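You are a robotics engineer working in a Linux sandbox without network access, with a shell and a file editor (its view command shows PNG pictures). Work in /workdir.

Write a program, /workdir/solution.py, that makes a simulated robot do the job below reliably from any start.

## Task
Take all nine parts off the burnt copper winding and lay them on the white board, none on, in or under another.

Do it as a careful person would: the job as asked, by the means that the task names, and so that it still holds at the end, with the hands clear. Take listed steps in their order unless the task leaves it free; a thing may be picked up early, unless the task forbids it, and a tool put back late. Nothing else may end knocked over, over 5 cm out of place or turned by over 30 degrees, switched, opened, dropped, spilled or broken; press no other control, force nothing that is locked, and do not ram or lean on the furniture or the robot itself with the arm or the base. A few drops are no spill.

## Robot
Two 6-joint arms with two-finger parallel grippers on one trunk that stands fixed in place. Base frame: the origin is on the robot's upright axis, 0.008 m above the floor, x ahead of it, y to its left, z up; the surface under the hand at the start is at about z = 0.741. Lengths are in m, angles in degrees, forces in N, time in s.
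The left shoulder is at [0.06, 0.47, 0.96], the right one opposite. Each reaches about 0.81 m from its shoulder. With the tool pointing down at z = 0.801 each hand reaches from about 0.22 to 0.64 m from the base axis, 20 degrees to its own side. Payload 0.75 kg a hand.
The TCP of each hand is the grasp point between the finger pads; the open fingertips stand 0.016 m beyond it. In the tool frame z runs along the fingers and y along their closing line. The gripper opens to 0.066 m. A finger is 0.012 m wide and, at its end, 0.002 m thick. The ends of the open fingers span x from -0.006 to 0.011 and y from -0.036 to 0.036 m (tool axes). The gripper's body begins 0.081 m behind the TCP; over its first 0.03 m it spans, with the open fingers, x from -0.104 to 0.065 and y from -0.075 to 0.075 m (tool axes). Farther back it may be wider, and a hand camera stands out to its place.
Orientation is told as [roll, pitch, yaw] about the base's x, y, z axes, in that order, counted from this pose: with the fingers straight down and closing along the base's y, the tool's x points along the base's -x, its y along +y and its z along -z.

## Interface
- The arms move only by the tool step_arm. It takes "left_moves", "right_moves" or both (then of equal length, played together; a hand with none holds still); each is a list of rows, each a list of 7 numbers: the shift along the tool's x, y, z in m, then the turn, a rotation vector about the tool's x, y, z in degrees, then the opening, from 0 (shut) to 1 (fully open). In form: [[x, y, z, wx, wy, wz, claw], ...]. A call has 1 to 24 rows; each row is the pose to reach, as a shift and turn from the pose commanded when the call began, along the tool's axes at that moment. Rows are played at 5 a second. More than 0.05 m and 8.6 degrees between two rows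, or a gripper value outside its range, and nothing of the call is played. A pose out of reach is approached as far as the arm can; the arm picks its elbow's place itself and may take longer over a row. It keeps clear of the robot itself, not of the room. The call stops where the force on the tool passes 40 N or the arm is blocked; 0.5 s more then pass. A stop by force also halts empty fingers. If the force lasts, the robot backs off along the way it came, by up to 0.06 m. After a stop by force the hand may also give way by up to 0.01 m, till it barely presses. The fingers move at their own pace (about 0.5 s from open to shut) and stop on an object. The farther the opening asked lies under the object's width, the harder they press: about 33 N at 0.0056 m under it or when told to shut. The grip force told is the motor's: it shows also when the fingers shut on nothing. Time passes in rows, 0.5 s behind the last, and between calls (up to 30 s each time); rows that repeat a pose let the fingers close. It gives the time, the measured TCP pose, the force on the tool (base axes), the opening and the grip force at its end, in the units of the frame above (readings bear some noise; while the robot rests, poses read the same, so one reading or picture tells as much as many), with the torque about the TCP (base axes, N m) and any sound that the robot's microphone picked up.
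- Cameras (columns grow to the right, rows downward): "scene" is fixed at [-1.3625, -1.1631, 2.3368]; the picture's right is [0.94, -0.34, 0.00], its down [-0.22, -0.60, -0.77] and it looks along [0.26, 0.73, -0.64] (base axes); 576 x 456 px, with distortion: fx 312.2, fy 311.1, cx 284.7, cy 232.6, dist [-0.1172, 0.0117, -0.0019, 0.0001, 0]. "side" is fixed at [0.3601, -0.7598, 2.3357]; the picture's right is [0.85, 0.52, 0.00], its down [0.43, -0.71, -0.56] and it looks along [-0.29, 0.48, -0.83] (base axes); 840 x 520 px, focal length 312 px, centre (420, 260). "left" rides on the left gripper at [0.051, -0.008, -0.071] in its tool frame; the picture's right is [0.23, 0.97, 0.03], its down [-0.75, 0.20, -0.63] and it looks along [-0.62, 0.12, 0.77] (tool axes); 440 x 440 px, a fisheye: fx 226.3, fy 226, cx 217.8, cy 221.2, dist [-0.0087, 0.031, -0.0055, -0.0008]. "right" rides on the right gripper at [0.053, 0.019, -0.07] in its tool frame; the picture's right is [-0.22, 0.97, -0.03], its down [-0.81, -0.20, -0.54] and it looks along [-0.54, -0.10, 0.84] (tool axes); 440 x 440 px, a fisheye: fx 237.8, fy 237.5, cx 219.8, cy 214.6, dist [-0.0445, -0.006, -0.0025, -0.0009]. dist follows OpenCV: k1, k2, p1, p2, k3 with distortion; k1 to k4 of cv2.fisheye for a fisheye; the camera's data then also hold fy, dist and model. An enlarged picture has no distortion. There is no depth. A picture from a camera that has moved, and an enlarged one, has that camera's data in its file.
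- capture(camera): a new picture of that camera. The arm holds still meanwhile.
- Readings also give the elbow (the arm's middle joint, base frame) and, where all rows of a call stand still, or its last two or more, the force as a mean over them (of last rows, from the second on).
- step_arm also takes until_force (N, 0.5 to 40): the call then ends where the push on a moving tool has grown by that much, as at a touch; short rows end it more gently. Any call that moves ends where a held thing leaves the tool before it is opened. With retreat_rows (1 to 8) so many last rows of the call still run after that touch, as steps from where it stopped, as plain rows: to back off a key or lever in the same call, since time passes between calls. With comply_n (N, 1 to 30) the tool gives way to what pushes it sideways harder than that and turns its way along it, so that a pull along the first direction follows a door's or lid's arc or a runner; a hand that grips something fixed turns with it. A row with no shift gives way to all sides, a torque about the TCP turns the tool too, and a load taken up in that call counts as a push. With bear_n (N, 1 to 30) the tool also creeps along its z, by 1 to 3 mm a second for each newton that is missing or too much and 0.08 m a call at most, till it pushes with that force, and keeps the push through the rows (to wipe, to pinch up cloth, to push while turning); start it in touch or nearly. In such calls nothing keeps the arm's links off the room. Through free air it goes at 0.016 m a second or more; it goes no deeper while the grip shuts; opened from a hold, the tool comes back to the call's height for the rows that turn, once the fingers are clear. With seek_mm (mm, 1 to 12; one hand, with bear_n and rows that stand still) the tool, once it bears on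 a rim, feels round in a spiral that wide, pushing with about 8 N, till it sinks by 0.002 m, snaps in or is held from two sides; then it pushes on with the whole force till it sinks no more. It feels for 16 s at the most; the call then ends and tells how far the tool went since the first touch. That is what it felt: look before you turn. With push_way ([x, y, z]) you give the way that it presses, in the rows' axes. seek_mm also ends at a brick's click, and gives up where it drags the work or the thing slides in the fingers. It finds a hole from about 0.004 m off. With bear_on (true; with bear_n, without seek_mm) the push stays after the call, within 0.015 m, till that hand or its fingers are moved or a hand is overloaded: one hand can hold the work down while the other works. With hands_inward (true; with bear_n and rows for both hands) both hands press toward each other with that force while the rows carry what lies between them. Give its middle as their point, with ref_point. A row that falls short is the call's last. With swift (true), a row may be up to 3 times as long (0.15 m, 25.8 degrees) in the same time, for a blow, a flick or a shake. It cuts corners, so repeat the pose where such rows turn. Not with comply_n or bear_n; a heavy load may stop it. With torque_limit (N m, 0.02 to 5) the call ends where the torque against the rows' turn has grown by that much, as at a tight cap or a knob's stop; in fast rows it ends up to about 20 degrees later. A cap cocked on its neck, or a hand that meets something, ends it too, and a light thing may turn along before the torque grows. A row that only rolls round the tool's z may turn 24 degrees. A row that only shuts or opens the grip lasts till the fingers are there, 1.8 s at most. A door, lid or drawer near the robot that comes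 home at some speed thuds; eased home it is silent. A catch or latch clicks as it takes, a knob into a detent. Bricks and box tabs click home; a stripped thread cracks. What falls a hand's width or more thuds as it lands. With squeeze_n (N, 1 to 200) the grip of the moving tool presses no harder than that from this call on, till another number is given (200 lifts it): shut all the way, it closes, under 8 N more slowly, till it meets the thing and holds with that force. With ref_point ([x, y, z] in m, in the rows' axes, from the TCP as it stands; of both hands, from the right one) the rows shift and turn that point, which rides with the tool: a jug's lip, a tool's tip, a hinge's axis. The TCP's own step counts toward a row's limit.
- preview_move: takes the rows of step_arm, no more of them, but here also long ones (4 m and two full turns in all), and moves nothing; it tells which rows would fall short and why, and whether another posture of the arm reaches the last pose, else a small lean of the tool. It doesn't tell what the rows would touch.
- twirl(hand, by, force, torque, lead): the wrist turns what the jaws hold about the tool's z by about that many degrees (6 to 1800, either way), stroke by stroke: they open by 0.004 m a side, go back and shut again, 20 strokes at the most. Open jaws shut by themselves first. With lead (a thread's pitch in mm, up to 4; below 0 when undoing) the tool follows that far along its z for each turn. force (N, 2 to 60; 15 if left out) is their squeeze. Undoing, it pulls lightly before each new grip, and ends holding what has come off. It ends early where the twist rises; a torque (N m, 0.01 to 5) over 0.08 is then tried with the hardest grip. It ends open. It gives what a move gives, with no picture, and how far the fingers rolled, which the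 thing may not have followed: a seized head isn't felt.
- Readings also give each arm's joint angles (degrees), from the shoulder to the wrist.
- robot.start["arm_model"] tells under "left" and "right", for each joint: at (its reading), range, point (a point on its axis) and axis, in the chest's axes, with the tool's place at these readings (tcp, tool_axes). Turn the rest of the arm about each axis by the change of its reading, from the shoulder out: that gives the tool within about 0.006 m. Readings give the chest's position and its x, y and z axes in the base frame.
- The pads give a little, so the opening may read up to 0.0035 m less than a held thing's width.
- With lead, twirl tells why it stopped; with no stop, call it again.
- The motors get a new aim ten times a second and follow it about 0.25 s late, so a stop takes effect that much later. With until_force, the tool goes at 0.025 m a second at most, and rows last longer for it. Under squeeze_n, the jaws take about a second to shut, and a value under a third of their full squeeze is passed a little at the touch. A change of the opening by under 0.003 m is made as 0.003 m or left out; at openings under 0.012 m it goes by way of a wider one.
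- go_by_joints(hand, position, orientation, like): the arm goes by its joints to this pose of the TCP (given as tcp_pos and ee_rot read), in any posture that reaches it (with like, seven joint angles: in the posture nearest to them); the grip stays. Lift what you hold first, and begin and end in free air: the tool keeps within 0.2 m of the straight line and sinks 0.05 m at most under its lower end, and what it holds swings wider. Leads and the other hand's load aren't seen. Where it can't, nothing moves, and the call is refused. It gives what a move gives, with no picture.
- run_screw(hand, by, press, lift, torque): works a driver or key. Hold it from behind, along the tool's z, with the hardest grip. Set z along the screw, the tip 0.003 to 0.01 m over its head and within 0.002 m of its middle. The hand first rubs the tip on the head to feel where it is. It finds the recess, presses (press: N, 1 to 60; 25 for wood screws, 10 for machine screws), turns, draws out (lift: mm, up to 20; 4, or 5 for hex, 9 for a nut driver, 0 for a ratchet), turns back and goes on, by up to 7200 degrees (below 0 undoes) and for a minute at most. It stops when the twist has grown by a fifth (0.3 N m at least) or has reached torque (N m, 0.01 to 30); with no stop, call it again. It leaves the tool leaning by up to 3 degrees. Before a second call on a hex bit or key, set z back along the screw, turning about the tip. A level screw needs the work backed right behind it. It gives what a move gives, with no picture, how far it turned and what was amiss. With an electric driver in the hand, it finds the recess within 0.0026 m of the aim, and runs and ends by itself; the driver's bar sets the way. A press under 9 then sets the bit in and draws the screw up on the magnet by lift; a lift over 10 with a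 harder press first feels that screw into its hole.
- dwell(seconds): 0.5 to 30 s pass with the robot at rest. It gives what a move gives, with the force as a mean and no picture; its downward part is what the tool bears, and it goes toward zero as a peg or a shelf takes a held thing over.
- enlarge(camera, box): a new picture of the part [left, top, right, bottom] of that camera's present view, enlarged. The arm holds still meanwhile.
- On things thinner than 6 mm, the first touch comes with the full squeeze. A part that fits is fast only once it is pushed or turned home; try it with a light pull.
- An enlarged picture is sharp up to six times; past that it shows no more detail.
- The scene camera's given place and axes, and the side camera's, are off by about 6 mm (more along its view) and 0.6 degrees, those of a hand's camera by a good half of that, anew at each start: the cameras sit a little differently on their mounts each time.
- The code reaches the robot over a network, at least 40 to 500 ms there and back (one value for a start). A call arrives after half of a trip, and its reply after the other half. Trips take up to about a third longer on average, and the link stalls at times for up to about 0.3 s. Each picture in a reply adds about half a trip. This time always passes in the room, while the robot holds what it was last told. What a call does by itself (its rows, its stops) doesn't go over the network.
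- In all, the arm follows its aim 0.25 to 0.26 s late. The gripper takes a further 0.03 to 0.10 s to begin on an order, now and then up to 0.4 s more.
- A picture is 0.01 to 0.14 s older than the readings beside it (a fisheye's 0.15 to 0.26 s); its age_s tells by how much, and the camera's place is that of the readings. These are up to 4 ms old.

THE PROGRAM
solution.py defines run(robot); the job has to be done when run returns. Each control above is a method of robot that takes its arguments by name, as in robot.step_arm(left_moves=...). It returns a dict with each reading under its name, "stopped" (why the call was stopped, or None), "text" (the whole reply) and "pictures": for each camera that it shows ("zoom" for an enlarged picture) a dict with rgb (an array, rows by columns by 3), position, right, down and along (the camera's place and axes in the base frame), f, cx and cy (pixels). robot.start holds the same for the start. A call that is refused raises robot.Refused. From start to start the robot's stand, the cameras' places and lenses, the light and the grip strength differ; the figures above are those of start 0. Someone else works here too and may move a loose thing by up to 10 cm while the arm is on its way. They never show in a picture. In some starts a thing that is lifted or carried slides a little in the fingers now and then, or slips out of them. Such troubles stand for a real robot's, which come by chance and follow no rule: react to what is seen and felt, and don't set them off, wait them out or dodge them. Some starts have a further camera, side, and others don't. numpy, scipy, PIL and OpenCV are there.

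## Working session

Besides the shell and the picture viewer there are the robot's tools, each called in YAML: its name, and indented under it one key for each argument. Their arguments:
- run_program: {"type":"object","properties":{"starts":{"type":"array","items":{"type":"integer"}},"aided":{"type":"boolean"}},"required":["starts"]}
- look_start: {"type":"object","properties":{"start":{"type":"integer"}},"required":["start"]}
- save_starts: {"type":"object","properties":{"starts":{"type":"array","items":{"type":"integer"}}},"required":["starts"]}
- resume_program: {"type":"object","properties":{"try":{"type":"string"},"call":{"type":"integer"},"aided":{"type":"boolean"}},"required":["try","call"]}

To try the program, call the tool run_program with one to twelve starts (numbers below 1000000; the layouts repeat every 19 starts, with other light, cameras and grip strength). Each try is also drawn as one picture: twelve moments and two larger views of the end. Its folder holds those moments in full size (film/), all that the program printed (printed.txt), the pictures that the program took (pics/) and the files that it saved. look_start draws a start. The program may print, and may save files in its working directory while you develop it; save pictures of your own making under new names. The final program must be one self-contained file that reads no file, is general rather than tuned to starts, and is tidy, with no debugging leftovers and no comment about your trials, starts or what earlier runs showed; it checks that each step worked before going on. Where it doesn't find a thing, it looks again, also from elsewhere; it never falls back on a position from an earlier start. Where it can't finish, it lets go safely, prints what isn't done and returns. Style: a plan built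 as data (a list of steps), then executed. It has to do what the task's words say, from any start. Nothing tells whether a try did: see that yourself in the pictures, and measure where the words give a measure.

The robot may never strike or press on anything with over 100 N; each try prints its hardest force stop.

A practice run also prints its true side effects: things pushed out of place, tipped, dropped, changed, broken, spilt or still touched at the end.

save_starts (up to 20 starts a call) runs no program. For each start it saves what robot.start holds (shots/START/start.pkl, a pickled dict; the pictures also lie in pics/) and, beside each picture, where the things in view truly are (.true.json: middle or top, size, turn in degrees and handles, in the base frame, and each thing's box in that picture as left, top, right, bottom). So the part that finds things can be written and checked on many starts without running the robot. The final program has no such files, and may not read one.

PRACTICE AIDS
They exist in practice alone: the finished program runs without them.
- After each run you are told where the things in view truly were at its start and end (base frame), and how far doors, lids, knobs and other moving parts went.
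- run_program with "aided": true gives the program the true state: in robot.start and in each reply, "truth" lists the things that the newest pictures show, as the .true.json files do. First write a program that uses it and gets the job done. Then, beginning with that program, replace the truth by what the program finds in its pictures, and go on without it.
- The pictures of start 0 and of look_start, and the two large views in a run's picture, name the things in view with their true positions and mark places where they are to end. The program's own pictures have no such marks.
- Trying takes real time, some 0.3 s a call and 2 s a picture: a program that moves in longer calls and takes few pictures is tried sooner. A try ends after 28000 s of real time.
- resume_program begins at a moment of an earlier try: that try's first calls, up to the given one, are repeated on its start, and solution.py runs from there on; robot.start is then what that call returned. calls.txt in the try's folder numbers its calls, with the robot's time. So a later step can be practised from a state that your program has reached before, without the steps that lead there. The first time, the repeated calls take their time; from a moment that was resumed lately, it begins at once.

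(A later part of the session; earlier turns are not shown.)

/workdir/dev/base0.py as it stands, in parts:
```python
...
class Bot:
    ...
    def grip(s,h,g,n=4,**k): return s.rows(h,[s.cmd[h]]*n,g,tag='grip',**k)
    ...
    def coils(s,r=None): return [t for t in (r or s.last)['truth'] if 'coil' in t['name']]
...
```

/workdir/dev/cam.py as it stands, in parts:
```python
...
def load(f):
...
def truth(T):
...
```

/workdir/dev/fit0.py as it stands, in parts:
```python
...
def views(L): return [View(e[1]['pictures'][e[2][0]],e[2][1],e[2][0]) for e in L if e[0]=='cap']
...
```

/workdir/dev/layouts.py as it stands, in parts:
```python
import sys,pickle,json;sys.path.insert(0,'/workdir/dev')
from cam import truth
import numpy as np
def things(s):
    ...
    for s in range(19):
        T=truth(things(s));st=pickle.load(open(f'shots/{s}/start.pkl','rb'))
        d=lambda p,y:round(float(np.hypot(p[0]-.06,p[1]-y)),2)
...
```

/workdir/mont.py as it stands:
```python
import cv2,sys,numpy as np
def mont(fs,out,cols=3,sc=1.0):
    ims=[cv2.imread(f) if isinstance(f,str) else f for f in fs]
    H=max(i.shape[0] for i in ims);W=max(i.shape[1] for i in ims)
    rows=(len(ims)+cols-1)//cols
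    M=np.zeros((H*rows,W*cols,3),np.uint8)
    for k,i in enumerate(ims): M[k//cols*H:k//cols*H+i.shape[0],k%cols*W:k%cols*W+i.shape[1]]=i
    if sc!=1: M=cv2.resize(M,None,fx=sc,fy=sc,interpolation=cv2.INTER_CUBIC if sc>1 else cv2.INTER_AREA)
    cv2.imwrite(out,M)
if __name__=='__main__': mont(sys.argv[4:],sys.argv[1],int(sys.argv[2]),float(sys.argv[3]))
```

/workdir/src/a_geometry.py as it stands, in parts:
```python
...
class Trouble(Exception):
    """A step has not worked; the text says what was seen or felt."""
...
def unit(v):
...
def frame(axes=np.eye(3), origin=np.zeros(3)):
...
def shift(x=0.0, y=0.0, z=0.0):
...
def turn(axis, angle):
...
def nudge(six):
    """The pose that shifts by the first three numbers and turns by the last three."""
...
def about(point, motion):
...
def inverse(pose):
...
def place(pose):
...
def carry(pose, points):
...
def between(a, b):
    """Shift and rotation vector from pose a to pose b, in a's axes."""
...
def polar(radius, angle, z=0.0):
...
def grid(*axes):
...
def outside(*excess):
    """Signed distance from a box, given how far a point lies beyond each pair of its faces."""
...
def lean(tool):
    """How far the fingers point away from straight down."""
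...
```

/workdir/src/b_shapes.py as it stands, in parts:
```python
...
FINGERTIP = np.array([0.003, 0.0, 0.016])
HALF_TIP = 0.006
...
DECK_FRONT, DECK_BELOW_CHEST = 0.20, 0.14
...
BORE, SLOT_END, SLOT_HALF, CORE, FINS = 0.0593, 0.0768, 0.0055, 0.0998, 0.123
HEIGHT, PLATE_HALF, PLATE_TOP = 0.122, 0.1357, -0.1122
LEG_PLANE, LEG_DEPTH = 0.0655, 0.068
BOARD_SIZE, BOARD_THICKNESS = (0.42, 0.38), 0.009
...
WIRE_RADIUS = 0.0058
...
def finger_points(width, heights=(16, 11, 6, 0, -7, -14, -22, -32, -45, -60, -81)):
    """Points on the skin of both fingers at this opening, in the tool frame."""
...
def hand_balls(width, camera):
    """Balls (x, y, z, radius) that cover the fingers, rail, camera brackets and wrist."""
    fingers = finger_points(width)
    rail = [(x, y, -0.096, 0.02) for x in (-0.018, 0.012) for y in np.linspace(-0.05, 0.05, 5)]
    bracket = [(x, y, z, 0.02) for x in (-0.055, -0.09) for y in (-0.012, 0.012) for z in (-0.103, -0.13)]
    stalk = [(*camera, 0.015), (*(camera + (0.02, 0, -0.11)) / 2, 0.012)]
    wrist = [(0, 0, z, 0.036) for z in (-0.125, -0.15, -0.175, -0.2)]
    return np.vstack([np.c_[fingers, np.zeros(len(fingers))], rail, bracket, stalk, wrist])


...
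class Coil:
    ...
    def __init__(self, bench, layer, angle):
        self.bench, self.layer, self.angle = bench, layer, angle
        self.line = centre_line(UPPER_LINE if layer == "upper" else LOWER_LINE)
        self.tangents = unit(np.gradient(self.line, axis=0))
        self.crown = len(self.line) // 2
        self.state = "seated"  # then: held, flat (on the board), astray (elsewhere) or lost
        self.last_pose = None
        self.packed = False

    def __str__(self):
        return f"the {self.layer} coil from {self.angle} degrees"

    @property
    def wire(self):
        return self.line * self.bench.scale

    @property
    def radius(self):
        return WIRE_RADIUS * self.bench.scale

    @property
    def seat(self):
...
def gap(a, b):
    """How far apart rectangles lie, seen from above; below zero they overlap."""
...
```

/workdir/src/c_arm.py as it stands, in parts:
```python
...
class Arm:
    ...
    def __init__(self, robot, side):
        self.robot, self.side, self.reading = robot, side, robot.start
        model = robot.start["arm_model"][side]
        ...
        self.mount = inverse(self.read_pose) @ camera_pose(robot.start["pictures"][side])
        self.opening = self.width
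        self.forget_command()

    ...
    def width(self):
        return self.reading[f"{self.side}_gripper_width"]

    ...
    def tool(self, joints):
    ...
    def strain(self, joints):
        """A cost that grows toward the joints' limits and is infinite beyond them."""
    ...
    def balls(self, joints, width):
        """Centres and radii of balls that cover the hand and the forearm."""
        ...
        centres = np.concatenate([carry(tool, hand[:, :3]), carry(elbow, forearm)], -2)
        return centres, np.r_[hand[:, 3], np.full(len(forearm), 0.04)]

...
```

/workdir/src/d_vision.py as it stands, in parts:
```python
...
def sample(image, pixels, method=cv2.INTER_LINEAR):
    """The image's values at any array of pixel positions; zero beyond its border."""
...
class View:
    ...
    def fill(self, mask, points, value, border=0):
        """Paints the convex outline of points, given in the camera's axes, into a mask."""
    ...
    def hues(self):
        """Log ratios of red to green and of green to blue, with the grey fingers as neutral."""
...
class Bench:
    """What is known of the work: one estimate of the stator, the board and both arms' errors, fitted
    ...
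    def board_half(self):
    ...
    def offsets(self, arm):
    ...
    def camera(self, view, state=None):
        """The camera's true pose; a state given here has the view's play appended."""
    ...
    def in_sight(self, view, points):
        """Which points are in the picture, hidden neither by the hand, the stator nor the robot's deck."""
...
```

View /workdir/tmp/m.png

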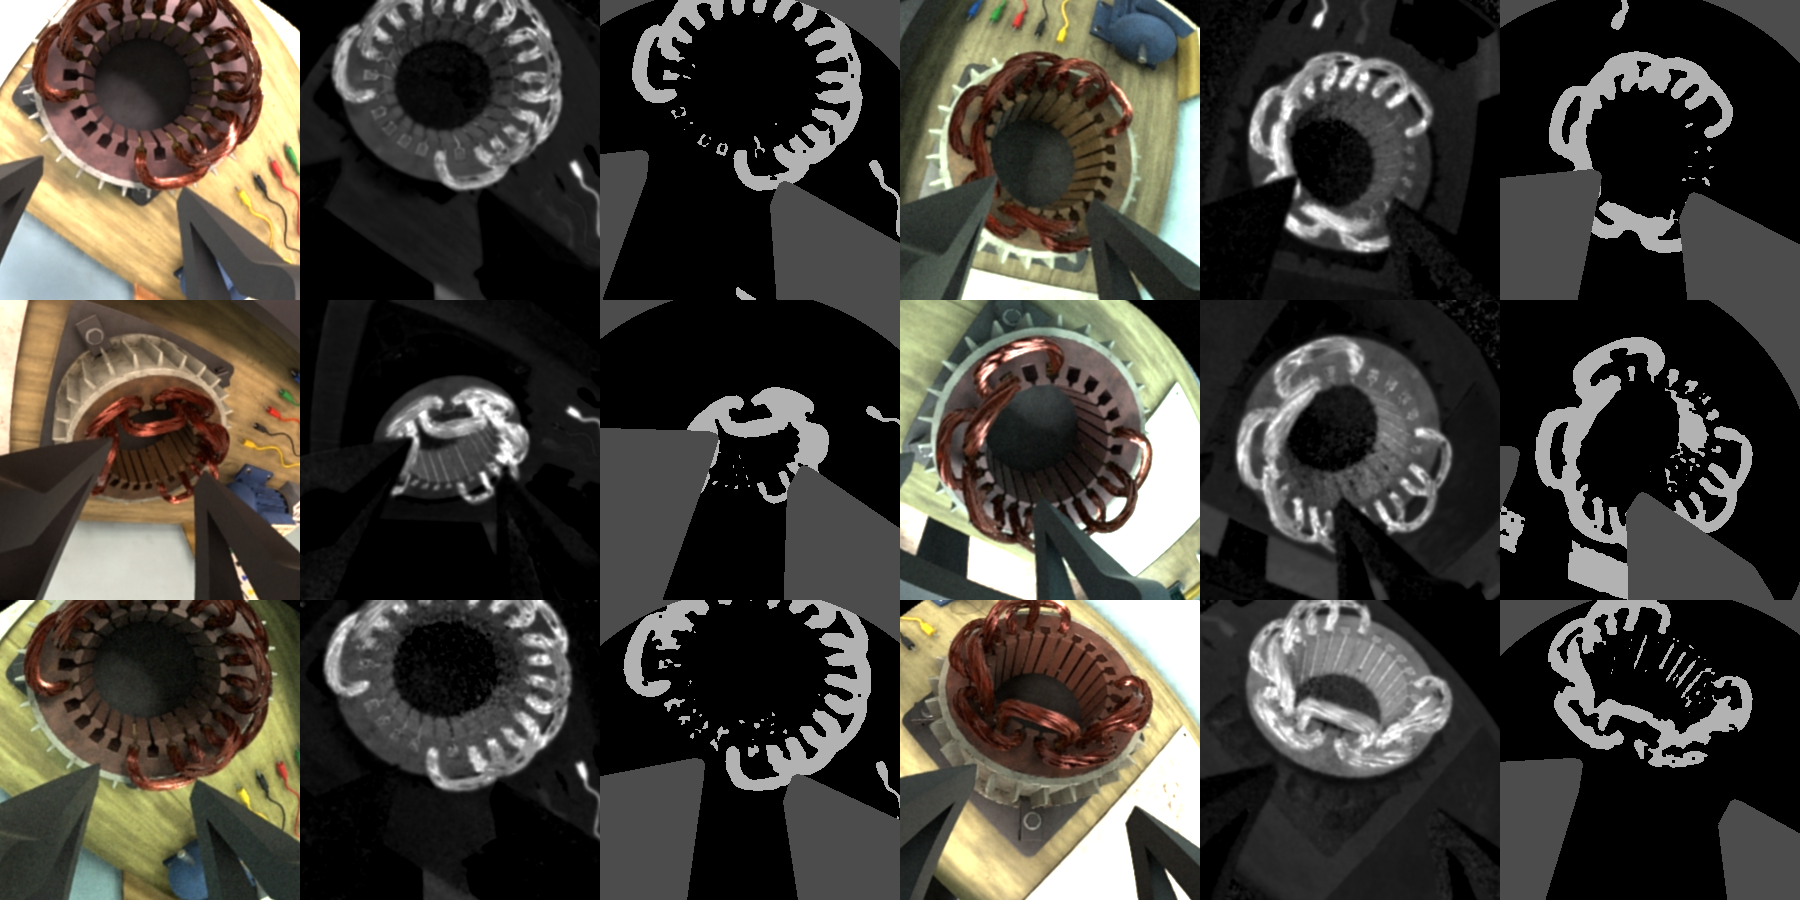

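```bash
cd /workdir && cat > src/f_room.py <<'EOF'


# ---------------------------------------------------------------- free room

TOUCH = 2.5 * MM  # the fingers' margin is waived for the board and the table
TALL, LOW = 0.22, 0.03  # heights allowed for whatever stands at the back and lies at the front


def clearance(bench, points, without=None):
    """How far points lie from the nearest thing, leaving out the coil `without`."""
    x, y, z = np.moveaxis(points, -1, 0)
    height = z - bench.state[TABLE]
    robot = np.minimum(outside(x - DECK_FRONT, z - bench.deck_top), np.hypot(x, y) - 0.08)
    if len(bench.found) < 2:
        return np.min([robot, height - TALL, 0.58 - x], axis=0)
    u, v, w = np.moveaxis(carry(inverse(bench.board), points), -1, 0)
    beyond = np.abs(u) - bench.board_half[0], np.abs(v) - bench.board_half[1]
    ground = np.minimum(height, outside(*beyond, w)) + TOUCH
    wall = bench.board_half[0] + 0.03 - u
    a, b, c = np.moveaxis(carry(inverse(bench.stator), points) / bench.scale, -1, 0)
    a, b, radius = np.abs(a), np.abs(b), np.hypot(a, b)
    stator = bench.scale * np.min([outside(np.maximum(BORE - radius, radius - FINS), c),
                                   outside(a - PLATE_HALF, b - PLATE_HALF, c - PLATE_TOP),
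                                   outside(np.hypot(a - CLAMP, b - CLAMP) - 0.025, c - CLAMP_TOP)], axis=0)
    aside = 0.2 - radius * bench.scale, 0.15 - outside(*beyond)
    back = np.minimum(bench.state[STATOR_X] - x, outside(*(0.08 + margin for margin in aside)))
    others = np.minimum(outside(*aside, back, height - TALL), outside(*aside, height - LOW))
    copper = cKDTree(bench.copper(without)).query(points, distance_upper_bound=0.09)[0] - WIRE_RADIUS * bench.scale
    return np.min([robot, ground, wall, stator, others, copper], axis=0)


def room(bench, arm, joints, width, without=None):
    """The least clearance of the hand and forearm at these joint readings."""
    centres, radii = arm.balls(joints + bench.offsets(arm), width)
    return (clearance(bench, centres, without) - radii).min(-1)


def coil_room(bench, coil, poses):
    return clearance(bench, carry(poses, coil.wire[::3]), coil).min(-1) - coil.radius


def travel_room(bench, arm, joints):
    """The least clearance of the arm and of what it holds."""
    least = room(bench, arm, joints, max(arm.width, arm.opening))
    if arm.hold:
        poses = arm.tool(joints + bench.offsets(arm)) @ inverse(arm.hold.grip)
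        least = np.minimum(least, coil_room(bench, arm.hold.coil, poses))
    return least


def board_margin(bench, outline):
    """How far inside the board's edge a rectangle stays."""
    return (bench.board_half - np.abs(carry(inverse(bench.board), outline)[..., :2])).min((-1, -2))


def neighbour_gap(bench, coil, outline):
    """How far a rectangle stays from all the other loose coils."""
    gaps = [gap(outline, other.outline(other.pose)) for other in bench.coils
            if other is not coil and other.state in ("flat", "astray")]
    return np.min([np.ones(outline.shape[:-2]), *gaps], axis=0)


def lies_well(bench, coil):
    """Whether a coil lies flat, wholly on the board and apart from the others."""
    if coil.state != "flat":
        return False
    outline = coil.outline(coil.pose)
    return board_margin(bench, outline) > 4 * MM and neighbour_gap(bench, coil, outline) > 4 * MM
EOF
cat > src/g_coils.py <<'EOF'


# ---------------------------------------------------------------- finding the coils

SLIDING = np.array([MM, MM, 0, 0, 0, 1.2])
TUMBLING = np.array([MM, MM, MM, 1.5, 1.5, 1.5])


def copper_depth(bench, view):
    """How many pixels deep each pixel lies within copper; below zero outside it."""
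    red, yellow = (cv2.GaussianBlur(hue, (0, 0), 0.7) for hue in view.hues())
    mask, core = red - 0.35 * yellow > 0.2, np.zeros_like(view.free)
    rim = polar(CORE * bench.scale, np.arange(0, 360, 6))
    view.fill(core, carry(inverse(bench.camera(view)) @ bench.stator, rim), 1, 1)
    core = (core & view.free) > 0
    if core.any():  # the iron is reddish too
        mask[core] = red[core] > np.percentile(red[core], 45) + 0.13
    mask = cv2.morphologyEx(mask.astype(np.uint8), cv2.MORPH_CLOSE, np.ones((3, 3)))
    within, beyond = (cv2.distanceTransform(m, cv2.DIST_L2, 5) for m in (mask, 1 - mask))
    return cv2.GaussianBlur(within - beyond + 0.5 - mask, (0, 0), 0.8)


class Evidence:
    """What some pictures say about where one coil is. Copper that other coils explain does not count."""

    def __init__(self, bench, coil, views):
        self.bench, self.coil, self.views = bench, coil, views
        self.wire = coil.wire[::3]
        self.past_ends = coil.wire[[0, -1]] - 2.5 * coil.radius * Z
        others = [other.points for other in bench.coils if other is not coil and other.state == "held"]
        self.unexplained = [self.mask_without(view, np.vstack([bench.copper(coil), *others])) for view in views]

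    def mask_without(self, view, copper):
        mask = np.ones_like(view.free)
        for pixel, radius in zip(*self.discs(view, copper)):
            cv2.circle(mask, np.rint(pixel).astype(int).tolist(), int(1.3 * radius + 1.5), 0, -1)
        return mask

    def discs(self, view, points):
        """Where the wire would show at these points, and its radius there in pixels."""
        local = carry(inverse(self.bench.camera(view)), points)
        return view.pixels(local), view.focal[0] * self.coil.radius / np.linalg.norm(local, axis=-1)

    def depths(self, points):
        """For each picture, how deep the points lie in copper (in wire radii), and which of them it shows."""
        depths, seen = [], []
        for view, unexplained in zip(self.views, self.unexplained):
            pixels, radii = self.discs(view, points)
            depths.append(sample(view.copper, pixels) / radii)
            seen.append(self.bench.in_sight(view, points) & (sample(unexplained, pixels, cv2.INTER_NEAREST) > 0))
        return np.array(depths), np.array(seen)

    def likeness(self, points):
        """How much each point looks like the middle of a wire; a wide red area says nothing."""
        depths, seen = self.depths(points)
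        return (np.interp(depths, (-6, -1, 0.9, 1.6, 2.5), (-2, -1, 1, 1, 0)) * seen).mean(0)

    def score(self, poses, freedom):
        score = self.likeness(carry(poses, self.wire)).mean(-1)
        score -= 0.15 * np.maximum(self.likeness(carry(poses, self.past_ends)), 0).mean(-1)
        if freedom is TUMBLING:  # it has to rest on something, and not within it
            score -= 30 * np.maximum(np.abs(coil_room(self.bench, self.coil, poses)) - 4 * MM, 0)
        return score

    def refine(self, poses, freedom, steps=(6, 4, 3, 2, 1, 0.5)):
        """The best pose near these seeds, after its score."""
        for step in steps:
            best = poses[np.argsort(-self.score(poses, freedom))[:int(10 + 2 * step * np.count_nonzero(freedom))]]
            parents = np.resize(best, (150 * np.count_nonzero(freedom), 4, 4))
            motions = nudge(RANDOM.normal(size=(len(parents), 6)) * freedom * step)
            poses = np.vstack([best, about(carry(parents, self.wire).mean(1), motions) @ parents])
        scores = self.score(poses, freedom)
        return scores.max(), poses[scores.argmax()]

    def verdict(self, pose):
        """The share of the coil that the pictures would show at this pose, and how much of that is copper."""
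        depths, seen = self.depths(carry(pose, self.coil.wire))
        return seen.any(0).mean(), ((depths > -0.2) & seen).sum() / max(seen.sum(), 1)

    def confirms(self, pose, share=0.5):
        shown, agreeing = self.verdict(pose)
        return shown >= share and agreeing > 0.87

    def seeds(self, heights, turns):
        """Poses with these orientations that put some part of the coil on unexplained copper."""
        middle = (place(self.bench.stator) + place(self.bench.board)) / 2
        x, y, z = grid(np.arange(-0.35, 0.35, 0.006), np.arange(-0.55, 0.55, 0.006), heights)
        points = np.stack([x + middle[0], y + middle[1], z], 1)
        likeness = self.likeness(points)
        anchors = points[likeness >= max(0.45 * likeness.max(), np.sort(likeness)[-1500]) - 1e-9]
        poses = turns @ frame(origin=-RANDOM.choice(self.coil.wire, len(turns)))
        return frame(origin=RANDOM.choice(anchors if len(anchors) else points, len(turns))) @ poses


def locate(bench, coil, views, anywhere):
    """Seeks a lost coil in these pictures: in its seat, flat on the board and, if asked, in any pose."""
    evidence = Evidence(bench, coil, views)
    if not coil.drawn and evidence.confirms(coil.seat, share=0.2):
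        coil.state = "seated"
        return
    fits = []
    for rest in bench.board @ coil.rests:
        seeds = evidence.seeds([place(bench.board)[2] + coil.radius], turn(Z, RANDOM.uniform(0, 360, 6000)) @ frame(rest[:3, :3]))
        seeds[:, 2, 3] = rest[2, 3]
        score, pose = evidence.refine(seeds, SLIDING)
        fits.append((score + 0.02 * np.sign(pose[2, 0] * coil.last_pose[2, 0]), pose))
    score, pose = max(fits, key=lambda fit: fit[0])
    outline = coil.outline(pose)
    free = board_margin(bench, outline) > -0.02 and coil_room(bench, coil, pose) > -3 * MM
    trace("flat", coil, score, evidence.verdict(pose), free, pose, [f[0] for f in fits])
    if free and score > 0.2 and evidence.confirms(pose, share=0.6):
        coil.state, coil.last_pose = "flat", pose
    elif anywhere:
        turns = frame(Rotation.from_quat(RANDOM.normal(size=(30000, 4))).as_matrix())
        seeds = evidence.seeds(bench.state[TABLE] + np.arange(0.006, 0.22, 0.008), turns)
        fits = [evidence.refine(part, TUMBLING, (8, 6, 4, 3, 2, 1.5, 1, 0.5)) for part in (pose[None], *np.split(seeds, 3))]
        score, pose = max(fits, key=lambda fit: fit[0])
        trace("free", coil, score, evidence.verdict(pose), True, pose, [f[0] for f in fits])
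        if score > 0.15 and evidence.confirms(pose):
            coil.state, coil.last_pose = "astray", pose


def track(bench, view):
    """Checks the loose coils against a new picture; one that is no longer in its place counts as lost."""
    for coil in bench.coils:
        if coil.state in ("flat", "astray"):
            evidence = Evidence(bench, coil, [view])
            if evidence.verdict(coil.pose)[0] > 0.3:
                _, pose = evidence.refine(coil.pose[None], SLIDING, (1.2, 0.8, 0.4))
                shown, agreeing = evidence.verdict(pose)
                if agreeing < 0.65:
                    trace("gone", coil, 0, (shown, agreeing), True, pose, [])
                    coil.lose(view)
                elif shown > 0.75 and agreeing > 0.9:
                    coil.last_pose = pose
EOF
cat > src/h_plan.py <<'EOF'


# ---------------------------------------------------------------- planning moves

Hold = namedtuple("Hold", "coil grip index")  # grip: the tool's pose in the coil's frame, at wire[index]
Laying = namedtuple("Laying", "cost pose path retreat")
PARKED = np.array([0.0, -8, 85, 0, 98, 0])
GRIP_OPENING, RELEASE_OPENING = 0.030, 0.022
STAND_OFF = 0.05
JOINT_WEIGHTS = np.array([1, 1, 0.7, 0.3, 0.4, 0.25])


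def cheapest(costs, test, count=1, most=3000):
    """The indices of the cheapest candidates that pass a test, which is run on a batch at a time."""
    order = np.argsort(costs)[:min(np.isfinite(costs).sum(), most)]
    passed = []
    for first in range(0, len(order), 100):
        batch = order[first:first + 100]
        passed += list(batch[test(batch)])
        if len(passed) >= count:
            break
    return passed[:count]


def route(bench, arm, goal):
    """The corners of a short, clear way in joint space."""
    start = arm.aim
    needed = np.minimum(travel_room(bench, arm, np.array([start, goal])) - 2 * MM, 0.02)
    shares = np.sort(RANDOM.beta(0.4, 0.4, (300, 2, 1)), axis=1)
    corners = start + shares * (goal - start)
    corners += RANDOM.uniform(0, 1, (300, 2, 1)) ** 2 * (PARKED - corners) * (0, 1, 1, 0.5, 0.5, 0)
    corners += RANDOM.normal(size=corners.shape) * RANDOM.uniform(0, 10, (300, 1, 1))
    corners[0] = np.linspace(start, goal, 4)[1:3]
    ways = np.concatenate([np.tile(start, (300, 1, 1)), corners, np.tile(goal, (300, 1, 1))], 1)
    lengths = np.linalg.norm(np.diff(ways, axis=1) * JOINT_WEIGHTS, axis=2)
    for index in np.argsort(lengths.sum(1)):
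        if index and not np.isfinite(arm.strain(corners[index])).all():
            continue
        done = np.r_[0, np.cumsum(lengths[index])]
        marks = np.linspace(0, done[-1], int(done[-1] / 1.5) + 2)
        joints = np.stack([np.interp(marks, done, joint) for joint in ways[index].T], 1)
        wanted = np.minimum(np.minimum(needed[0] + 0.001 * marks, needed[1] + 0.001 * marks[::-1]), 0.02)
        if (travel_room(bench, arm, joints) >= wanted).all():
            return ways[index, 1:]
    raise Trouble(f"no clear way for the {arm.side} arm")


def viewpoint(bench, arm, target, distance, earlier):
    """Joints at which the camera looks down at a point, past the fingers and unlike the earlier views."""
    slant, bearing, roll, factor = grid(np.arange(0, 51, 10), np.arange(0, 360, 30), np.arange(0, 360, 30), (1, 1.25, 1.5))
    sight = turn(Z, bearing) @ turn(Y, slant) @ turn(Z, roll) @ shift(z=distance * factor) @ DOWN
    eyes = frame(origin=target) @ sight
    joints = bench.joints(arm, eyes @ turn(Y, 13) @ frame(origin=-place(arm.mount)))
    costs = arm.strain(joints) + (slant / 25) ** 2 + 3 * (factor - 1)
    costs += np.linalg.norm((joints - arm.aim) * JOINT_WEIGHTS, axis=1) / 60
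    for view in earlier:
        apart = np.linalg.norm(place(eyes) - place(bench.camera(view)), axis=1) / distance
        costs += 4 * np.maximum(1 - apart / 0.5, 0) + np.maximum(1 - np.abs(joints[:, 5] - view.joints[5]) / 70, 0)
    best = cheapest(costs, lambda batch: travel_room(bench, arm, joints[batch]) > 0.03)
    if not best:
        raise Trouble(f"no place for the {arm.side} hand to look from")
    return joints[best[0]]


def lift_height(bench, coil):
    """How far a coil has to rise to come clear of everything round it."""
    heights = np.arange(0.03, 0.22, 0.005)
    clear = coil_room(bench, coil, shift(z=heights) @ coil.pose) > 0.012
    return heights[clear.argmax() if clear.any() else -1]


def grip_options(bench, coil):
    """Grips across the coil's wire, each as deep as the fingertips have room for: their places along the
    wire, the tool's poses in the coil's frame, and their costs."""
    seated = coil.state == "seated"
    indices = [coil.crown] if seated else np.arange(2, len(coil.line) - 2, 2)
    index, roll, tilt = grid(indices, np.arange(-180, 180, 7.5 if seated else 15), np.arange(-40, 41, 10))
    along = coil.tangents[index]
    across = unit(X - along * along[:, :1])
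    bars = frame(np.stack([along, across, np.cross(along, across)], -1), coil.wire[index]) @ turn(X, roll) @ turn(Y, tilt)
    upright = lean(coil.pose @ bars) < 62
    index, tilt, bars = index[upright], tilt[upright], bars[upright]
    depths = MM * np.arange(3, 16.1, 0.5)
    z, x, y = grid(depths, (-HALF_TIP, HALF_TIP), np.array([-1, -0.45, 0.45, 1]) * (GRIP_OPENING / 2 + MM))
    tips = clearance(bench, carry(coil.pose @ bars, np.stack([x, y, z], 1)), coil).reshape(len(bars), len(depths), -1)
    fitting = np.cumprod(tips.min(2) > TOUCH, axis=1).sum(1)
    depth = depths[fitting - 1]
    torque = np.cross(coil.points.mean(0) - coil.points[index], Z)[:, None] @ (coil.pose @ bars)[:, :3, :3]
    costs = (tilt / 30) ** 2 + (lean(coil.pose @ bars) / 50) ** 2
    if seated:
        costs += np.where(depth > 11 * MM, (16 - depth / MM) / 2, np.inf)
    else:
        costs += np.where(fitting > 0, (8 * MM / depth) ** 2, np.inf) + ((torque[:, 0] / (0.06, 0.015, 0.04)) ** 2).sum(1)
    grips = [bars @ turn(Z, flip) @ frame(origin=depth[:, None] * Z - FINGERTIP) for flip in (0, 180)]
    return np.tile(index, 2), np.vstack(grips), np.tile(costs, 2)


def holds(bench, arm, coil, options):
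    """The best few unlike grips that this arm can reach, approach and lift, each after its cost."""
    index, grips, costs = options
    tools = coil.pose @ grips
    stages = [tools, tools @ shift(z=-STAND_OFF / 3), tools @ shift(z=-STAND_OFF), shift(z=lift_height(bench, coil)) @ tools]
    joints = bench.joints(arm, np.array(stages))
    costs = costs + arm.strain(joints).mean(0) + np.abs(joints[0, :, 5]) / 300
    fingers, own = finger_points(GRIP_OPENING), cKDTree(coil.wire)

    def clear(batch):
        spared = own.query(carry(grips[batch], fingers))[0].min(1) > coil.radius + 3 * MM
        return spared & (room(bench, arm, joints[:, batch], GRIP_OPENING, coil).min(0) > 0)

    chosen = []
    for best in cheapest(costs, clear, count=150):
        if all(np.linalg.norm(between(grips[best], grips[other])[1]) > 14 for other in chosen):
            chosen.append(best)
    return [(costs[best], Hold(coil, grips[best], index[best])) for best in chosen[:12]]


def places(bench, coil, close):
    """Free places on the board and their costs: close to the others and far from the stator's arm, or roomy."""
    step, yaws = (0.008, np.arange(0, 360, 90)) if close else (0.02, np.arange(0, 360, 15))
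    x, y, yaw = grid(*(np.arange(-half + 0.04, half - 0.04, step) for half in bench.board_half), yaws)
    poses = np.vstack([bench.board @ shift(x, y) @ turn(Z, yaw) @ rest for rest in coil.rests])
    outlines = coil.outline(poses)
    margin, apart = board_margin(bench, outlines), neighbour_gap(bench, coil, outlines)
    spare = np.min([margin, apart, outlines[..., 0].min(1) - DECK_FRONT + 0.01], axis=0)
    if close:
        away = np.sign(bench.state[BOARD_Y] - bench.state[STATOR_Y])
        corners = carry(inverse(bench.board), outlines)
        costs = -40 * (away * corners[..., 1]).min(1) - 25 * corners[..., 0].min(1) + 1500 * np.maximum(0.018 - spare, 0)
    else:
        costs = 12 * np.maximum(1 - spare / 0.05, 0) ** 2
    return poses[spare > 0.008], costs[spare > 0.008]


def plan_laying(bench, arm, hold, free_places):
    """The best way to lay a held coil on one of the places, or None.

    A hand that holds the head cannot get low enough if it leans far. Then the legs' ends touch down
    first, and the head is lowered on an arc about them while the wire rolls between the pads."""
    coil, (poses, costs) = hold.coil, free_places
    bar, foot = coil.wire[hold.index], coil.wire[0] * (1, 0, 1)
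    rolls = (0, 15, 30, 45, 60) if abs(coil.tangents[hold.index, 1]) > 0.9 else (0,)
    hand = hand_balls(RELEASE_OPENING, place(arm.mount))
    best = None
    for rest, roll in product(coil.rests, rolls):
        sense = np.sign(rest[2, 0])
        rolled = about(bar, turn(Y, sense * roll)) @ hold.grip
        tilts = np.arange(0, 14, 0.5)
        raised = about(foot, turn(Y, sense * tilts)) @ rolled
        fitting = (carry(rest @ raised, hand[:, :3])[..., 2] - hand[:, 3]).min(1) > -TOUCH
        if not fitting.any():
            continue
        tilt, release = tilts[fitting.argmax()], raised[fitting.argmax()]
        arc = carry(about(foot, turn(Y, sense * (tilt + np.linspace(roll, 0, roll // 4 + 1)))), bar[None])[:, 0]
        descent = frame(origin=arc - arc[-1]) @ release
        same_face = np.flatnonzero(poses[:, 2, 0] * sense > 0)
        first, last = poses[same_face] @ descent[0], poses[same_face] @ release
        joints = bench.joints(arm, np.array([shift(z=0.04) @ first, first, last, last @ shift(z=-STAND_OFF)]))
        total = costs[same_face] + arm.strain(joints).mean(0) + roll / 30 + tilt / 8
        total[total >= (best.cost if best else np.inf)] = np.inf
        for index in cheapest(total, lambda batch: room(bench, arm, joints[:, batch], RELEASE_OPENING, coil).min(0) > 0, most=600):
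            pose = poses[same_face[index]]
            path = np.vstack([shift(z=np.array([0.04, 0.028, 0.018, 0.01, 0.004])) @ first[index], pose @ descent])
            best = Laying(total[index], pose, path, last[index] @ shift(z=-STAND_OFF * np.array([0.08, 0.2, 0.4, 0.7, 1])))
    return best


def plan_transfer(bench, coil, close):
    """The arm and the hold with which a coil is best taken and then laid down."""
    options, free_places = grip_options(bench, coil), places(bench, coil, close)
    plans = []
    for arm in bench.arms:
        for cost, hold in holds(bench, arm, coil, options):
            cost += sum(2 for side, grip in coil.failed_grips
                        if side == arm.side and np.linalg.norm(between(grip, hold.grip)[1]) < 20)
            if len(free_places[1]) and cost + free_places[1].min() < min((plan[0] for plan in plans), default=np.inf):
                laying = plan_laying(bench, arm, hold, free_places)
                if laying:
                    plans.append((cost + laying.cost, arm, hold))
    if not plans:
        raise Trouble("no hand can both grip it and lay it down")
    return min(plans, key=lambda plan: plan[0])[1:]
EOF
python - <<'EOF'
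s=open('/workdir/src/b_shapes.py').read()
s=s.replace("""HEIGHT, PLATE_HALF, PLATE_TOP = 0.122, 0.1357, -0.1122
""","""HEIGHT, PLATE_HALF, PLATE_TOP, CLAMP, CLAMP_TOP = 0.122, 0.1357, -0.1122, 0.103, -0.072
""")
s=s.replace('''    """Balls (x, y, z, radius) that cover the fingers, rail, camera brackets and wrist."""''','''    """Balls (x, y, z, radius) that cover the fingers, rail, camera brackets and wrist, with a margin
    that grows from the fingertips back."""''')
s=s.replace("""    return np.vstack([np.c_[fingers, np.zeros(len(fingers))], rail, bracket, stalk, wrist])
""","""    balls = np.vstack([np.c_[fingers, np.zeros(len(fingers))], rail, bracket, stalk, wrist])
    balls[:, 3] += np.minimum(2 * MM + 0.08 * (FINGERTIP[2] - balls[:, 2]), 0.012)
    return balls
""")
s=s.replace("""        self.last_pose = None
        self.packed = False
""","""        self.last_pose = None
        self.drawn = False  # whether its legs have been out of the slots
        self.views, self.failed_grips = [], []  # pictures since it was lost; grips that did not hold
""")
s=s.replace("""    @property
    def wire(self):""","""    def lose(self, *views):
        self.last_pose, self.state, self.views = self.pose, "lost", list(views)

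    @property
    def wire(self):""")
open('/workdir/src/b_shapes.py','w').write(s)
s=open('/workdir/src/c_arm.py').read()
s=s.replace("        self.opening = self.width\n","        self.opening, self.hold = self.width, None\n")
s=s.replace("np.full(len(forearm), 0.04)","np.full(len(forearm), 0.05)")
open('/workdir/src/c_arm.py','w').write(s)
EOF
cat > dev/t5.py <<'EOF'
import sys,pickle,time;sys.path.insert(0,'/workdir/dev')
from cam import truth,mont
from layouts import things
import glob
for f in sorted(glob.glob('src/[a-h]_*.py')): exec(compile(open(f).read(),f,'exec'))
np.set_printoptions(precision=0,suppress=True,linewidth=200)
class R: pass
def fake(s):
    r=R();r.start=pickle.load(open(f'shots/{s}/start.pkl','rb'));T=truth(things(s));b=Bench(r)
    b.state[:8]=T['B'][2]-.009,*T['c'][:2],T['yaw'],T['s'],*T['B'][:2],T['byaw'];b.found=['stator','board']
    for a in b.arms:a.aim=PARKED.copy()
    return b
ims=[]
for s in map(int,sys.argv[1:]):
    b=fake(s);im=np.full((480,440,3),255,np.uint8);print('start',s)
    px=lambda P:np.rint(np.array([220,240])-1000*carry(inverse(b.board),P)[:,1::-1]).astype(np.int32)
    cv2.rectangle(im,(30,30),(410,450),(0,0,0));cv2.putText(im,str(s),(5,20),0,.7,(0,0,0))
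    for c in b.coils:
        for close in (False,True):
            if close and c is b.coils[-1]: continue
            t=time.time()
            try:
                arm,hold=plan_transfer(b,c,close)
                q=b.joints(arm,c.pose@hold.grip);tool=c.pose@hold.grip;lh=lift_height(b,c)
                arm.aim=PARKED.copy();arm.opening=.03;arm.reading=dict(arm.reading);arm.reading[arm.side+'_gripper_width']=.01
                r1=route(b,arm,b.joints(arm,tool@shift(z=-STAND_OFF)))
                L=plan_laying(b,arm,hold,places(b,c,close))
                arm.aim=b.joints(arm,shift(z=lh)@tool);arm.hold=hold;c.last_pose=c.pose;c.state='held';arm.opening=0
                r2=route(b,arm,b.joints(arm,L.path[0]));top=place(arm.tool(r2))[:,2].max();arm.hold=None
                c.state='flat';c.last_pose=L.pose
                bar=carry(inverse(hold.grip),c.wire[[hold.index]])[0]
                print(c.layer,c.angle,close,arm.side,'i',hold.index,'depth',round(16-bar[2]*1000,1),'lean',round(lean(tool)),'beta',round(np.degrees(np.arcsin(hold.grip[:3,2]@c.tangents[hold.index]))),q,'lift',round(lh,3),'| lay cost',round(L.cost,1),'roll',4*(len(L.path)-6),'lean',round(lean(L.path[-1])),'drop',round((carry(L.path[-1],bar[None])[0,2]-c.points[hold.index,2])*1000),b.joints(arm,L.path[-1]),'top',round(top,2),round(time.time()-t,1))
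                cv2.polylines(im,[px(c.points)],False,(0,0,200) if close else (200,200,200) if c is not b.coils[-1] else (0,150,0),10 if close or c is b.coils[-1] else 1)
            except Trouble as e: print(c,close,e);arm.hold=None
    ims.append(im)
mont(ims,'tmp/m.png',4,.8)
EOF
python dev/t5.py 0 6 8 12
```

```text
start 0
upper 270 False left i 30 depth 16.0 lean 38 beta 0 [-32.  41.  73. -41.  51. -10.] lift 0.115 | lay cost 1.0 roll 0 lean 42 drop 15 [-70.  66.  59.  54.  32.   9.] top 1.03 1.2
upper 270 True right i 46 depth 8.5 lean 3 beta 0 [  46.   61.   59.    3.   60. -106.] lift 0.03 | lay cost -5.2 roll 0 lean 3 drop 0 [13. 64. 54. -1. 60. 14.] top 0.8 0.7
upper 210 False left i 30 depth 16.0 lean 30 beta 0 [-57.  39.  75.  32.  69. -10.] lift 0.115 | lay cost 1.2 roll 12 lean 41 drop 9 [-57.  69.  52. -44.  31. -25.] top 1.04 1.2
upper 210 True right i 30 depth 11.5 lean 0 beta 0 [50. 50. 81.  0. 49. 50.] lift 0.03 | lay cost -2.0 roll 0 lean 0 drop 0 [ 26.  65.  52.   0.  63. -64.] top 0.8 0.9
upper 150 False left i 30 depth 16.0 lean 31 beta 10 [-47.  19. 106.  34.  34.  45.] lift 0.115 | lay cost 1.2 roll 12 lean 41 drop 10 [-57.  70.  51. -44.  31. -35.] top 1.04 1.1
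upper 150 True right i 30 depth 11.5 lean 0 beta 0 [50. 51. 81.  0. 49. 35.] lift 0.03 | lay cost -1.4 roll 0 lean 0 drop 0 [ 19.  50.  81.  -0.  49. 109.] top 0.8 0.7
upper 90 False left i 30 depth 16.0 lean 30 beta 0 [-18.  31.  87. -35.  57.  -0.] lift 0.105 | lay cost 1.0 roll 0 lean 53 drop 14 [-71.  72.  51.  69.  45. -13.] top 1.05 1.2
upper 90 True right i 30 depth 11.5 lean 0 beta 0 [ 50.  59.  63.   0.  58. -25.] lift 0.03 | lay cost 1.8 roll 0 lean 0 drop 0 [ 28.  58.  65.  -0.  57. 118.] top 0.8 0.8
lower 240 False right i 30 depth 16.0 lean 38 beta 0 [57. 56. 52.  4. 34. 84.] lift 0.09 | lay cost 0.0 roll 0 lean 53 drop 0 [ 68.  60.  78. -68.  60.  40.] top 1.02 0.9
lower 240 True right i 30 depth 16.0 lean 16 beta 0 [ 56.  54.  72. -20.  50.  -7.] lift 0.03 | lay cost 1.2 roll 0 lean 16 drop 0 [ 36.  68.  44. -11.  56. -48.] top 0.81 1.0
lower 300 False left i 30 depth 16.0 lean 23 beta 0 [-38.  49.  59. -11.  51. -62.] lift 0.085 | lay cost 1.2 roll 0 lean 43 drop 15 [-71.  71.  49.  51.  46.   1.] top 1.06 0.6
lower 300 True right i 14 depth 16.0 lean 15 beta 0 [41. 59. 64. 14. 66. 49.] lift 0.03 | lay cost 4.3 roll 0 lean 15 drop 0 [  43.   60.   62.  -14.   48. -129.] top 0.8 0.9
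lower 180 False left i 30 depth 16.0 lean 30 beta 0 [-37.  49.  62. -18.  94.  56.] lift 0.09 | lay cost 1.7 roll 12 lean 21 drop 14 [-57.  63.  57. -16.  44. 133.] top 0.99 0.7
lower 180 True right i 14 depth 16.0 lean 5 beta -10 [ 55.  49.  83.   4.  44. -39.] lift 0.03 | lay cost 5.4 roll 0 lean 5 drop 0 [ 41.  42.  98.  -5.  44. 135.] top 0.8 1.0
lower 120 False left i 30 depth 16.0 lean 30 beta 0 [-37.  49.  62.  11.  97. -69.] lift 0.09 | lay cost 4.6 roll 28 lean 7 drop 11 [-58.  67.  46.  -4.  60. -56.] top 0.98 0.6
lower 120 True right i 46 depth 16.0 lean 29 beta -10 [ 41.  57.  72.  37.  52. -73.] lift 0.03 | lay cost 7.2 roll 0 lean 29 drop 0 [38. 66. 52. -6. 32. 43.] top 0.82 1.3
lower 60 False left i 30 depth 16.0 lean 45 beta 0 [-43.  52.  63.  44.  81. -26.] lift 0.085 | lay cost 3.9 roll 12 lean 7 drop 11 [-58.  67.  46.  -4.  60. -56.] top 1.03 0.5
start 6
upper 270 False right i 30 depth 16.0 lean 46 beta -10 [42. 56. 49. 39. 42. 21.] lift 0.115 | lay cost 0.6 roll 0 lean 41 drop 10 [ 42.  62.  67. -38.  75.  54.] top 1.07 0.6
upper 270 True right i 30 depth 11.5 lean 0 beta 0 [28. 51. 79.  0. 50. 25.] lift 0.03 | lay cost -5.6 roll 0 lean 0 drop 0 [ 11.  64.  52.   0.  64. -82.] top 0.8 0.4
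upper 210 False right i 30 depth 16.0 lean 45 beta 0 [ 62.  52.  57. -36.  36. -37.] lift 0.115 | lay cost 0.6 roll 0 lean 41 drop 9 [ 11.  65.  61.  52.  50. -10.] top 1.11 1.1
upper 210 True right i 30 depth 10.5 lean 10 beta 10 [25. 67. 47. -7. 58. 40.] lift 0.03 | lay cost -1.8 roll 0 lean 10 drop 0 [  8.  57.  67.  12.  56. -92.] top 0.8 0.5
upper 150 False left i 30 depth 16.0 lean 30 beta 0 [ -46.   25.   95.   18.   32. -122.] lift 0.115 | lay cost 1.7 roll 12 lean 41 drop 9 [-67.  74.  40.  31.  31.  43.] top 1.06 0.9
upper 150 True right i 30 depth 11.5 lean 0 beta 0 [46. 51. 79.  0. 50. -2.] lift 0.03 | lay cost -1.8 roll 0 lean 0 drop 0 [ 20.  68.  43.   0.  68. -73.] top 0.8 0.5
upper 90 False left i 30 depth 16.0 lean 23 beta 0 [-27.  38.  73. -23.  60. -20.] lift 0.105 | lay cost 1.6 roll 12 lean 48 drop 9 [-67.  73.  48.  54.  23.  21.] top 1.05 0.8
upper 90 True right i 30 depth 11.5 lean 0 beta 0 [46. 51. 79.  0. 50. -2.] lift 0.03 | lay cost 1.8 roll 0 lean 0 drop 0 [ 20.  61.  59.  -0.  60. 107.] top 0.8 0.5
lower 240 False right i 30 depth 16.0 lean 30 beta 0 [50. 53. 55.  9. 44. 72.] lift 0.09 | lay cost 0.3 roll 0 lean 60 drop 2 [ 68.  60.  81. -67.  70.  49.] top 1.05 0.7
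lower 240 True right i 30 depth 16.0 lean 16 beta 0 [ 53.  49.  82. -21.  49.   4.] lift 0.03 | lay cost 1.2 roll 0 lean 16 drop 0 [ 29.  68.  43.  -9.  55. -59.] top 0.82 0.7
lower 300 False left i 30 depth 16.0 lean 30 beta 0 [-41.  57.  47. -11.  48. 112.] lift 0.085 | lay cost 2.1 roll 0 lean 35 drop 15 [ -66.   72.   43.   24.   35. -130.] top 1.08 0.4
lower 300 True right i 14 depth 16.0 lean 15 beta 0 [36. 48. 85. 19. 52. 65.] lift 0.03 | lay cost 1.9 roll 0 lean 15 drop 0 [ 24.  40. 103. -20.  45. -54.] top 0.81 0.6
lower 180 False right i 30 depth 16.0 lean 36 beta 20 [ 64.  60.  42. -20.  47. -24.] lift 0.09 | lay cost 0.3 roll 0 lean 61 drop 4 [  67.   61.   79.  -62.   75. -142.] top 1.0 0.7
lower 180 True right i 30 depth 16.0 lean 1 beta 0 [ 46.  48.  82.  -1.  50. -31.] lift 0.03 | lay cost 4.1 roll 0 lean 1 drop 0 [ 33.  55.  67.  -1.  57. -60.] top 0.82 0.7
lower 120 False left i 30 depth 16.0 lean 15 beta 0 [-40.  49.  58.   4.  88. 107.] lift 0.09 | lay cost 3.3 roll 12 lean 35 drop 15 [-60.  68.  50. -15.  28. 113.] top 0.98 0.5
lower 120 True right i 14 depth 16.0 lean 5 beta -10 [ 45.  44.  91.   7.  43. -68.] lift 0.03 | lay cost 7.0 roll 0 lean 5 drop 0 [ 38.  37. 106.   7.  34. -61.] top 0.81 0.9
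lower 60 False left i 30 depth 16.0 lean 30 beta 30 [-32.  37.  83.   5.  31.  -8.] lift 0.085 | lay cost 5.4 roll 60 lean 42 drop 0 [-70.  65.  58.  44.  24. -10.] top 1.01 0.4
start 8
upper 270 False left i 30 depth 16.0 lean 30 beta 0 [-27.  21. 106. -38.  44.  -4.] lift 0.11 | lay cost 1.1 roll 0 lean 49 drop 16 [-69.  67.  61.  62.  55. -23.] top 1.02 1.6
upper 270 True right i 16 depth 7.5 lean 8 beta -10 [52. 69. 42. -7. 63. 50.] lift 0.03 | lay cost -5.8 roll 0 lean 8 drop 0 [28. 60. 61. -4. 51. 26.] top 0.8 0.8
upper 210 False left i 30 depth 16.0 lean 38 beta 0 [-62.  21. 109.  43.  62. -31.] lift 0.11 | lay cost 0.7 roll 0 lean 47 drop 10 [-40.  67.  61. -59.  56.  22.] top 1.01 1.5
upper 210 True right i 32 depth 9.0 lean 9 beta 0 [59. 70. 41. -9. 67. 77.] lift 0.03 | lay cost -2.6 roll 0 lean 9 drop 0 [ 35.  65.  52.  10.  61. -75.] top 0.8 1.3
upper 150 False left i 30 depth 16.0 lean 30 beta 0 [-31.  29.  93.  -3.  87.  86.] lift 0.11 | lay cost 1.1 roll 0 lean 49 drop 16 [-69.  67.  61.  62.  55. -23.] top 1.06 1.6
upper 150 True right i 16 depth 7.5 lean 8 beta -10 [52. 69. 42. -7. 63. 50.] lift 0.03 | lay cost -2.2 roll 0 lean 8 drop 0 [37. 42. 99. -8. 33. 38.] top 0.8 1.0
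upper 90 False left i 30 depth 16.0 lean 23 beta 0 [ -9.  13. 114. -28.  51.   5.] lift 0.1 | lay cost 1.2 roll 12 lean 47 drop 10 [-69.  67.  61.  60.  54. -21.] top 1.03 1.2
upper 90 True right i 30 depth 9.5 lean 10 beta -10 [ 53.  66.  50.   8.  57. -45.] lift 0.03 | lay cost 1.0 roll 0 lean 10 drop 0 [ 46.  46.  91.  12.  37. -57.] top 0.8 1.3
lower 240 False left i 30 depth 16.0 lean 23 beta 0 [-54.  33.  90.  21.  69. -38.] lift 0.085 | lay cost 0.6 roll 12 lean 54 drop 0 [-71.  63.  71.  70.  55. 147.] top 1.02 1.0
lower 240 True right i 30 depth 16.0 lean 31 beta 0 [ 66.  64.  57. -37.  49.  -6.] lift 0.03 | lay cost 0.5 roll 0 lean 31 drop 0 [ 51.  71.  43. -30.  48. -26.] top 0.81 1.2
lower 300 False left i 30 depth 16.0 lean 15 beta 0 [-38.  45.  67.   5.  82. -73.] lift 0.08 | lay cost 1.0 roll 12 lean 59 drop 3 [-38.  69.  61. -64.  73.  37.] top 0.99 1.1
lower 300 True right i 30 depth 16.0 lean 14 beta 0 [ 61.  61.  59.  -4.  47. -76.] lift 0.03 | lay cost 1.2 roll 0 lean 14 drop 0 [ 49.  38. 105. -13.  48.  55.] top 0.81 1.2
lower 180 False left i 30 depth 16.0 lean 15 beta 0 [-49.   9. 123.  19.  40.  24.] lift 0.085 | lay cost 1.0 roll 12 lean 59 drop 3 [-38.  69.  61. -64.  73.  37.] top 0.98 1.1
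lower 180 True left i 30 depth 16.0 lean 16 beta 0 [-51.  60.  61. -19.  58.  -0.] lift 0.03 | lay cost 3.5 roll 0 lean 16 drop 0 [-46.  67.  46. -13.  55. -43.] top 0.81 1.1
lower 120 False left i 30 depth 16.0 lean 8 beta 0 [-22.   8. 123.  -6.  43. 128.] lift 0.085 | lay cost 1.2 roll 28 lean 54 drop 0 [-41.  65.  67. -61.  67.  36.] top 0.99 1.1
lower 120 True left i 30 depth 16.0 lean 16 beta 0 [-53.  58.  65. -19.  55.  -1.] lift 0.03 | lay cost 4.2 roll 0 lean 16 drop 0 [ -46.   70.   39.   14.   61. -146.] top 0.84 1.0
lower 60 False left i 30 depth 16.0 lean 15 beta 0 [-26.  24. 102.  18.  55. -11.] lift 0.08 | lay cost 1.5 roll 0 lean 49 drop 16 [-42.  64.  67. -57.  63.  33.] top 0.99 1.0
start 12
upper 270 False right i 30 depth 16.0 lean 38 beta 0 [41. 41. 72. 37. 44. 25.] lift 0.11 | lay cost 0.6 roll 0 lean 48 drop 10 [ 42.  55.  84. -40.  76.  55.] top 1.05 1.4
upper 270 True right i 30 depth 11.0 lean 0 beta 0 [ 24.  39. 100.   0.  41.  15.] lift 0.03 | lay cost -5.7 roll 0 lean 0 drop 0 [  2.  42.  94.   0.  45. -82.] top 0.81 0.4
upper 210 False right i 30 depth 16.0 lean 38 beta 0 [ 65.  40.  73. -36.  42. -27.] lift 0.11 | lay cost 0.6 roll 0 lean 48 drop 10 [  4.  56.  80.  38.  79. -55.] top 1.05 1.8
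upper 210 True right i 30 depth 11.0 lean 0 beta 0 [ 21.  39.  98.  -0.  42. -18.] lift 0.03 | lay cost -2.2 roll 0 lean 0 drop 0 [ 13.  44.  89.   0.  47. 109.] top 0.81 0.5
upper 150 False right i 30 depth 16.0 lean 47 beta 30 [ 49.  53.  54.  48.  50. -19.] lift 0.11 | lay cost 1.1 roll 0 lean 49 drop 17 [ 64.  49.  97. -55.  64.  83.] top 1.06 1.7
upper 150 True right i 14 depth 8.0 lean 3 beta 0 [ 37.  32. 113.   5.  34. -66.] lift 0.03 | lay cost -2.1 roll 0 lean 3 drop 0 [  8.  31. 114.  -1.  32.  15.] top 0.81 0.4
upper 90 False right i 30 depth 16.0 lean 46 beta 10 [52. 57. 47. 23. 34. 48.] lift 0.1 | lay cost 1.0 roll 0 lean 35 drop 15 [ 59.  41. 106. -50.  48.  57.] top 1.05 1.1
upper 90 True right i 14 depth 8.0 lean 3 beta 0 [ 31.  34. 109.   5.  37.  78.] lift 0.03 | lay cost 1.4 roll 0 lean 3 drop 0 [ 13.  34. 109.   1.  40.  18.] top 0.81 0.4
lower 240 False right i 30 depth 16.0 lean 23 beta 0 [53. 39. 76.  1. 43. 88.] lift 0.085 | lay cost 0.5 roll 12 lean 54 drop 0 [ 20.  62.  68.  32.  94. 120.] top 1.02 1.4
lower 240 True right i 30 depth 16.0 lean 1 beta 0 [ 36.  38.  97.   1.  45. -34.] lift 0.03 | lay cost 0.7 roll 0 lean 1 drop 0 [ 21.  52.  71.  -1.  56. 118.] top 0.83 0.6
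lower 300 False right i 30 depth 16.0 lean 25 beta -10 [40. 53. 51. 21. 61. 10.] lift 0.08 | lay cost 0.5 roll 12 lean 54 drop 0 [ 19.  61.  72.  33.  92. 127.] top 1.01 0.6
lower 300 True right i 30 depth 16.0 lean 16 beta 0 [ 28.  40.  95.  18.  53. -38.] lift 0.03 | lay cost 1.9 roll 0 lean 16 drop 0 [  34.   23.  129.  -19.   41. -124.] top 0.83 0.9
lower 180 False right i 30 depth 16.0 lean 25 beta 10 [ 67.  52.  53. -21.  60. -11.] lift 0.085 | lay cost 0.5 roll 12 lean 54 drop 0 [ 18.  60.  75.  39.  87. -63.] top 1.04 1.1
lower 180 True right i 30 depth 16.0 lean 14 beta 0 [ 43.  36. 104. -22.  36.  -9.] lift 0.03 | lay cost 3.7 roll 0 lean 14 drop 0 [ 27.  42.  91. -13.  36. -47.] top 0.83 0.7
lower 120 False right i 30 depth 16.0 lean 37 beta 30 [60. 59. 44. -2. 40. 43.] lift 0.085 | lay cost 1.5 roll 0 lean 49 drop 17 [ 16.  42. 113.  54.  61. 147.] top 0.99 0.9
lower 120 True right i 46 depth 16.0 lean 15 beta 0 [ 54.  37. 104.  -9.  52. -23.] lift 0.03 | lay cost 4.2 roll 0 lean 15 drop 0 [  28.   59.   60.  -11.   49. -139.] top 0.83 0.6
lower 60 False left i 30 depth 16.0 lean 37 beta 30 [-50.  43.  73.  39.  44. -32.] lift 0.08 | lay cost 3.5 roll 12 lean 39 drop 15 [-70.  73.  39.  15.  30. -67.] top 1.02 0.5
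```

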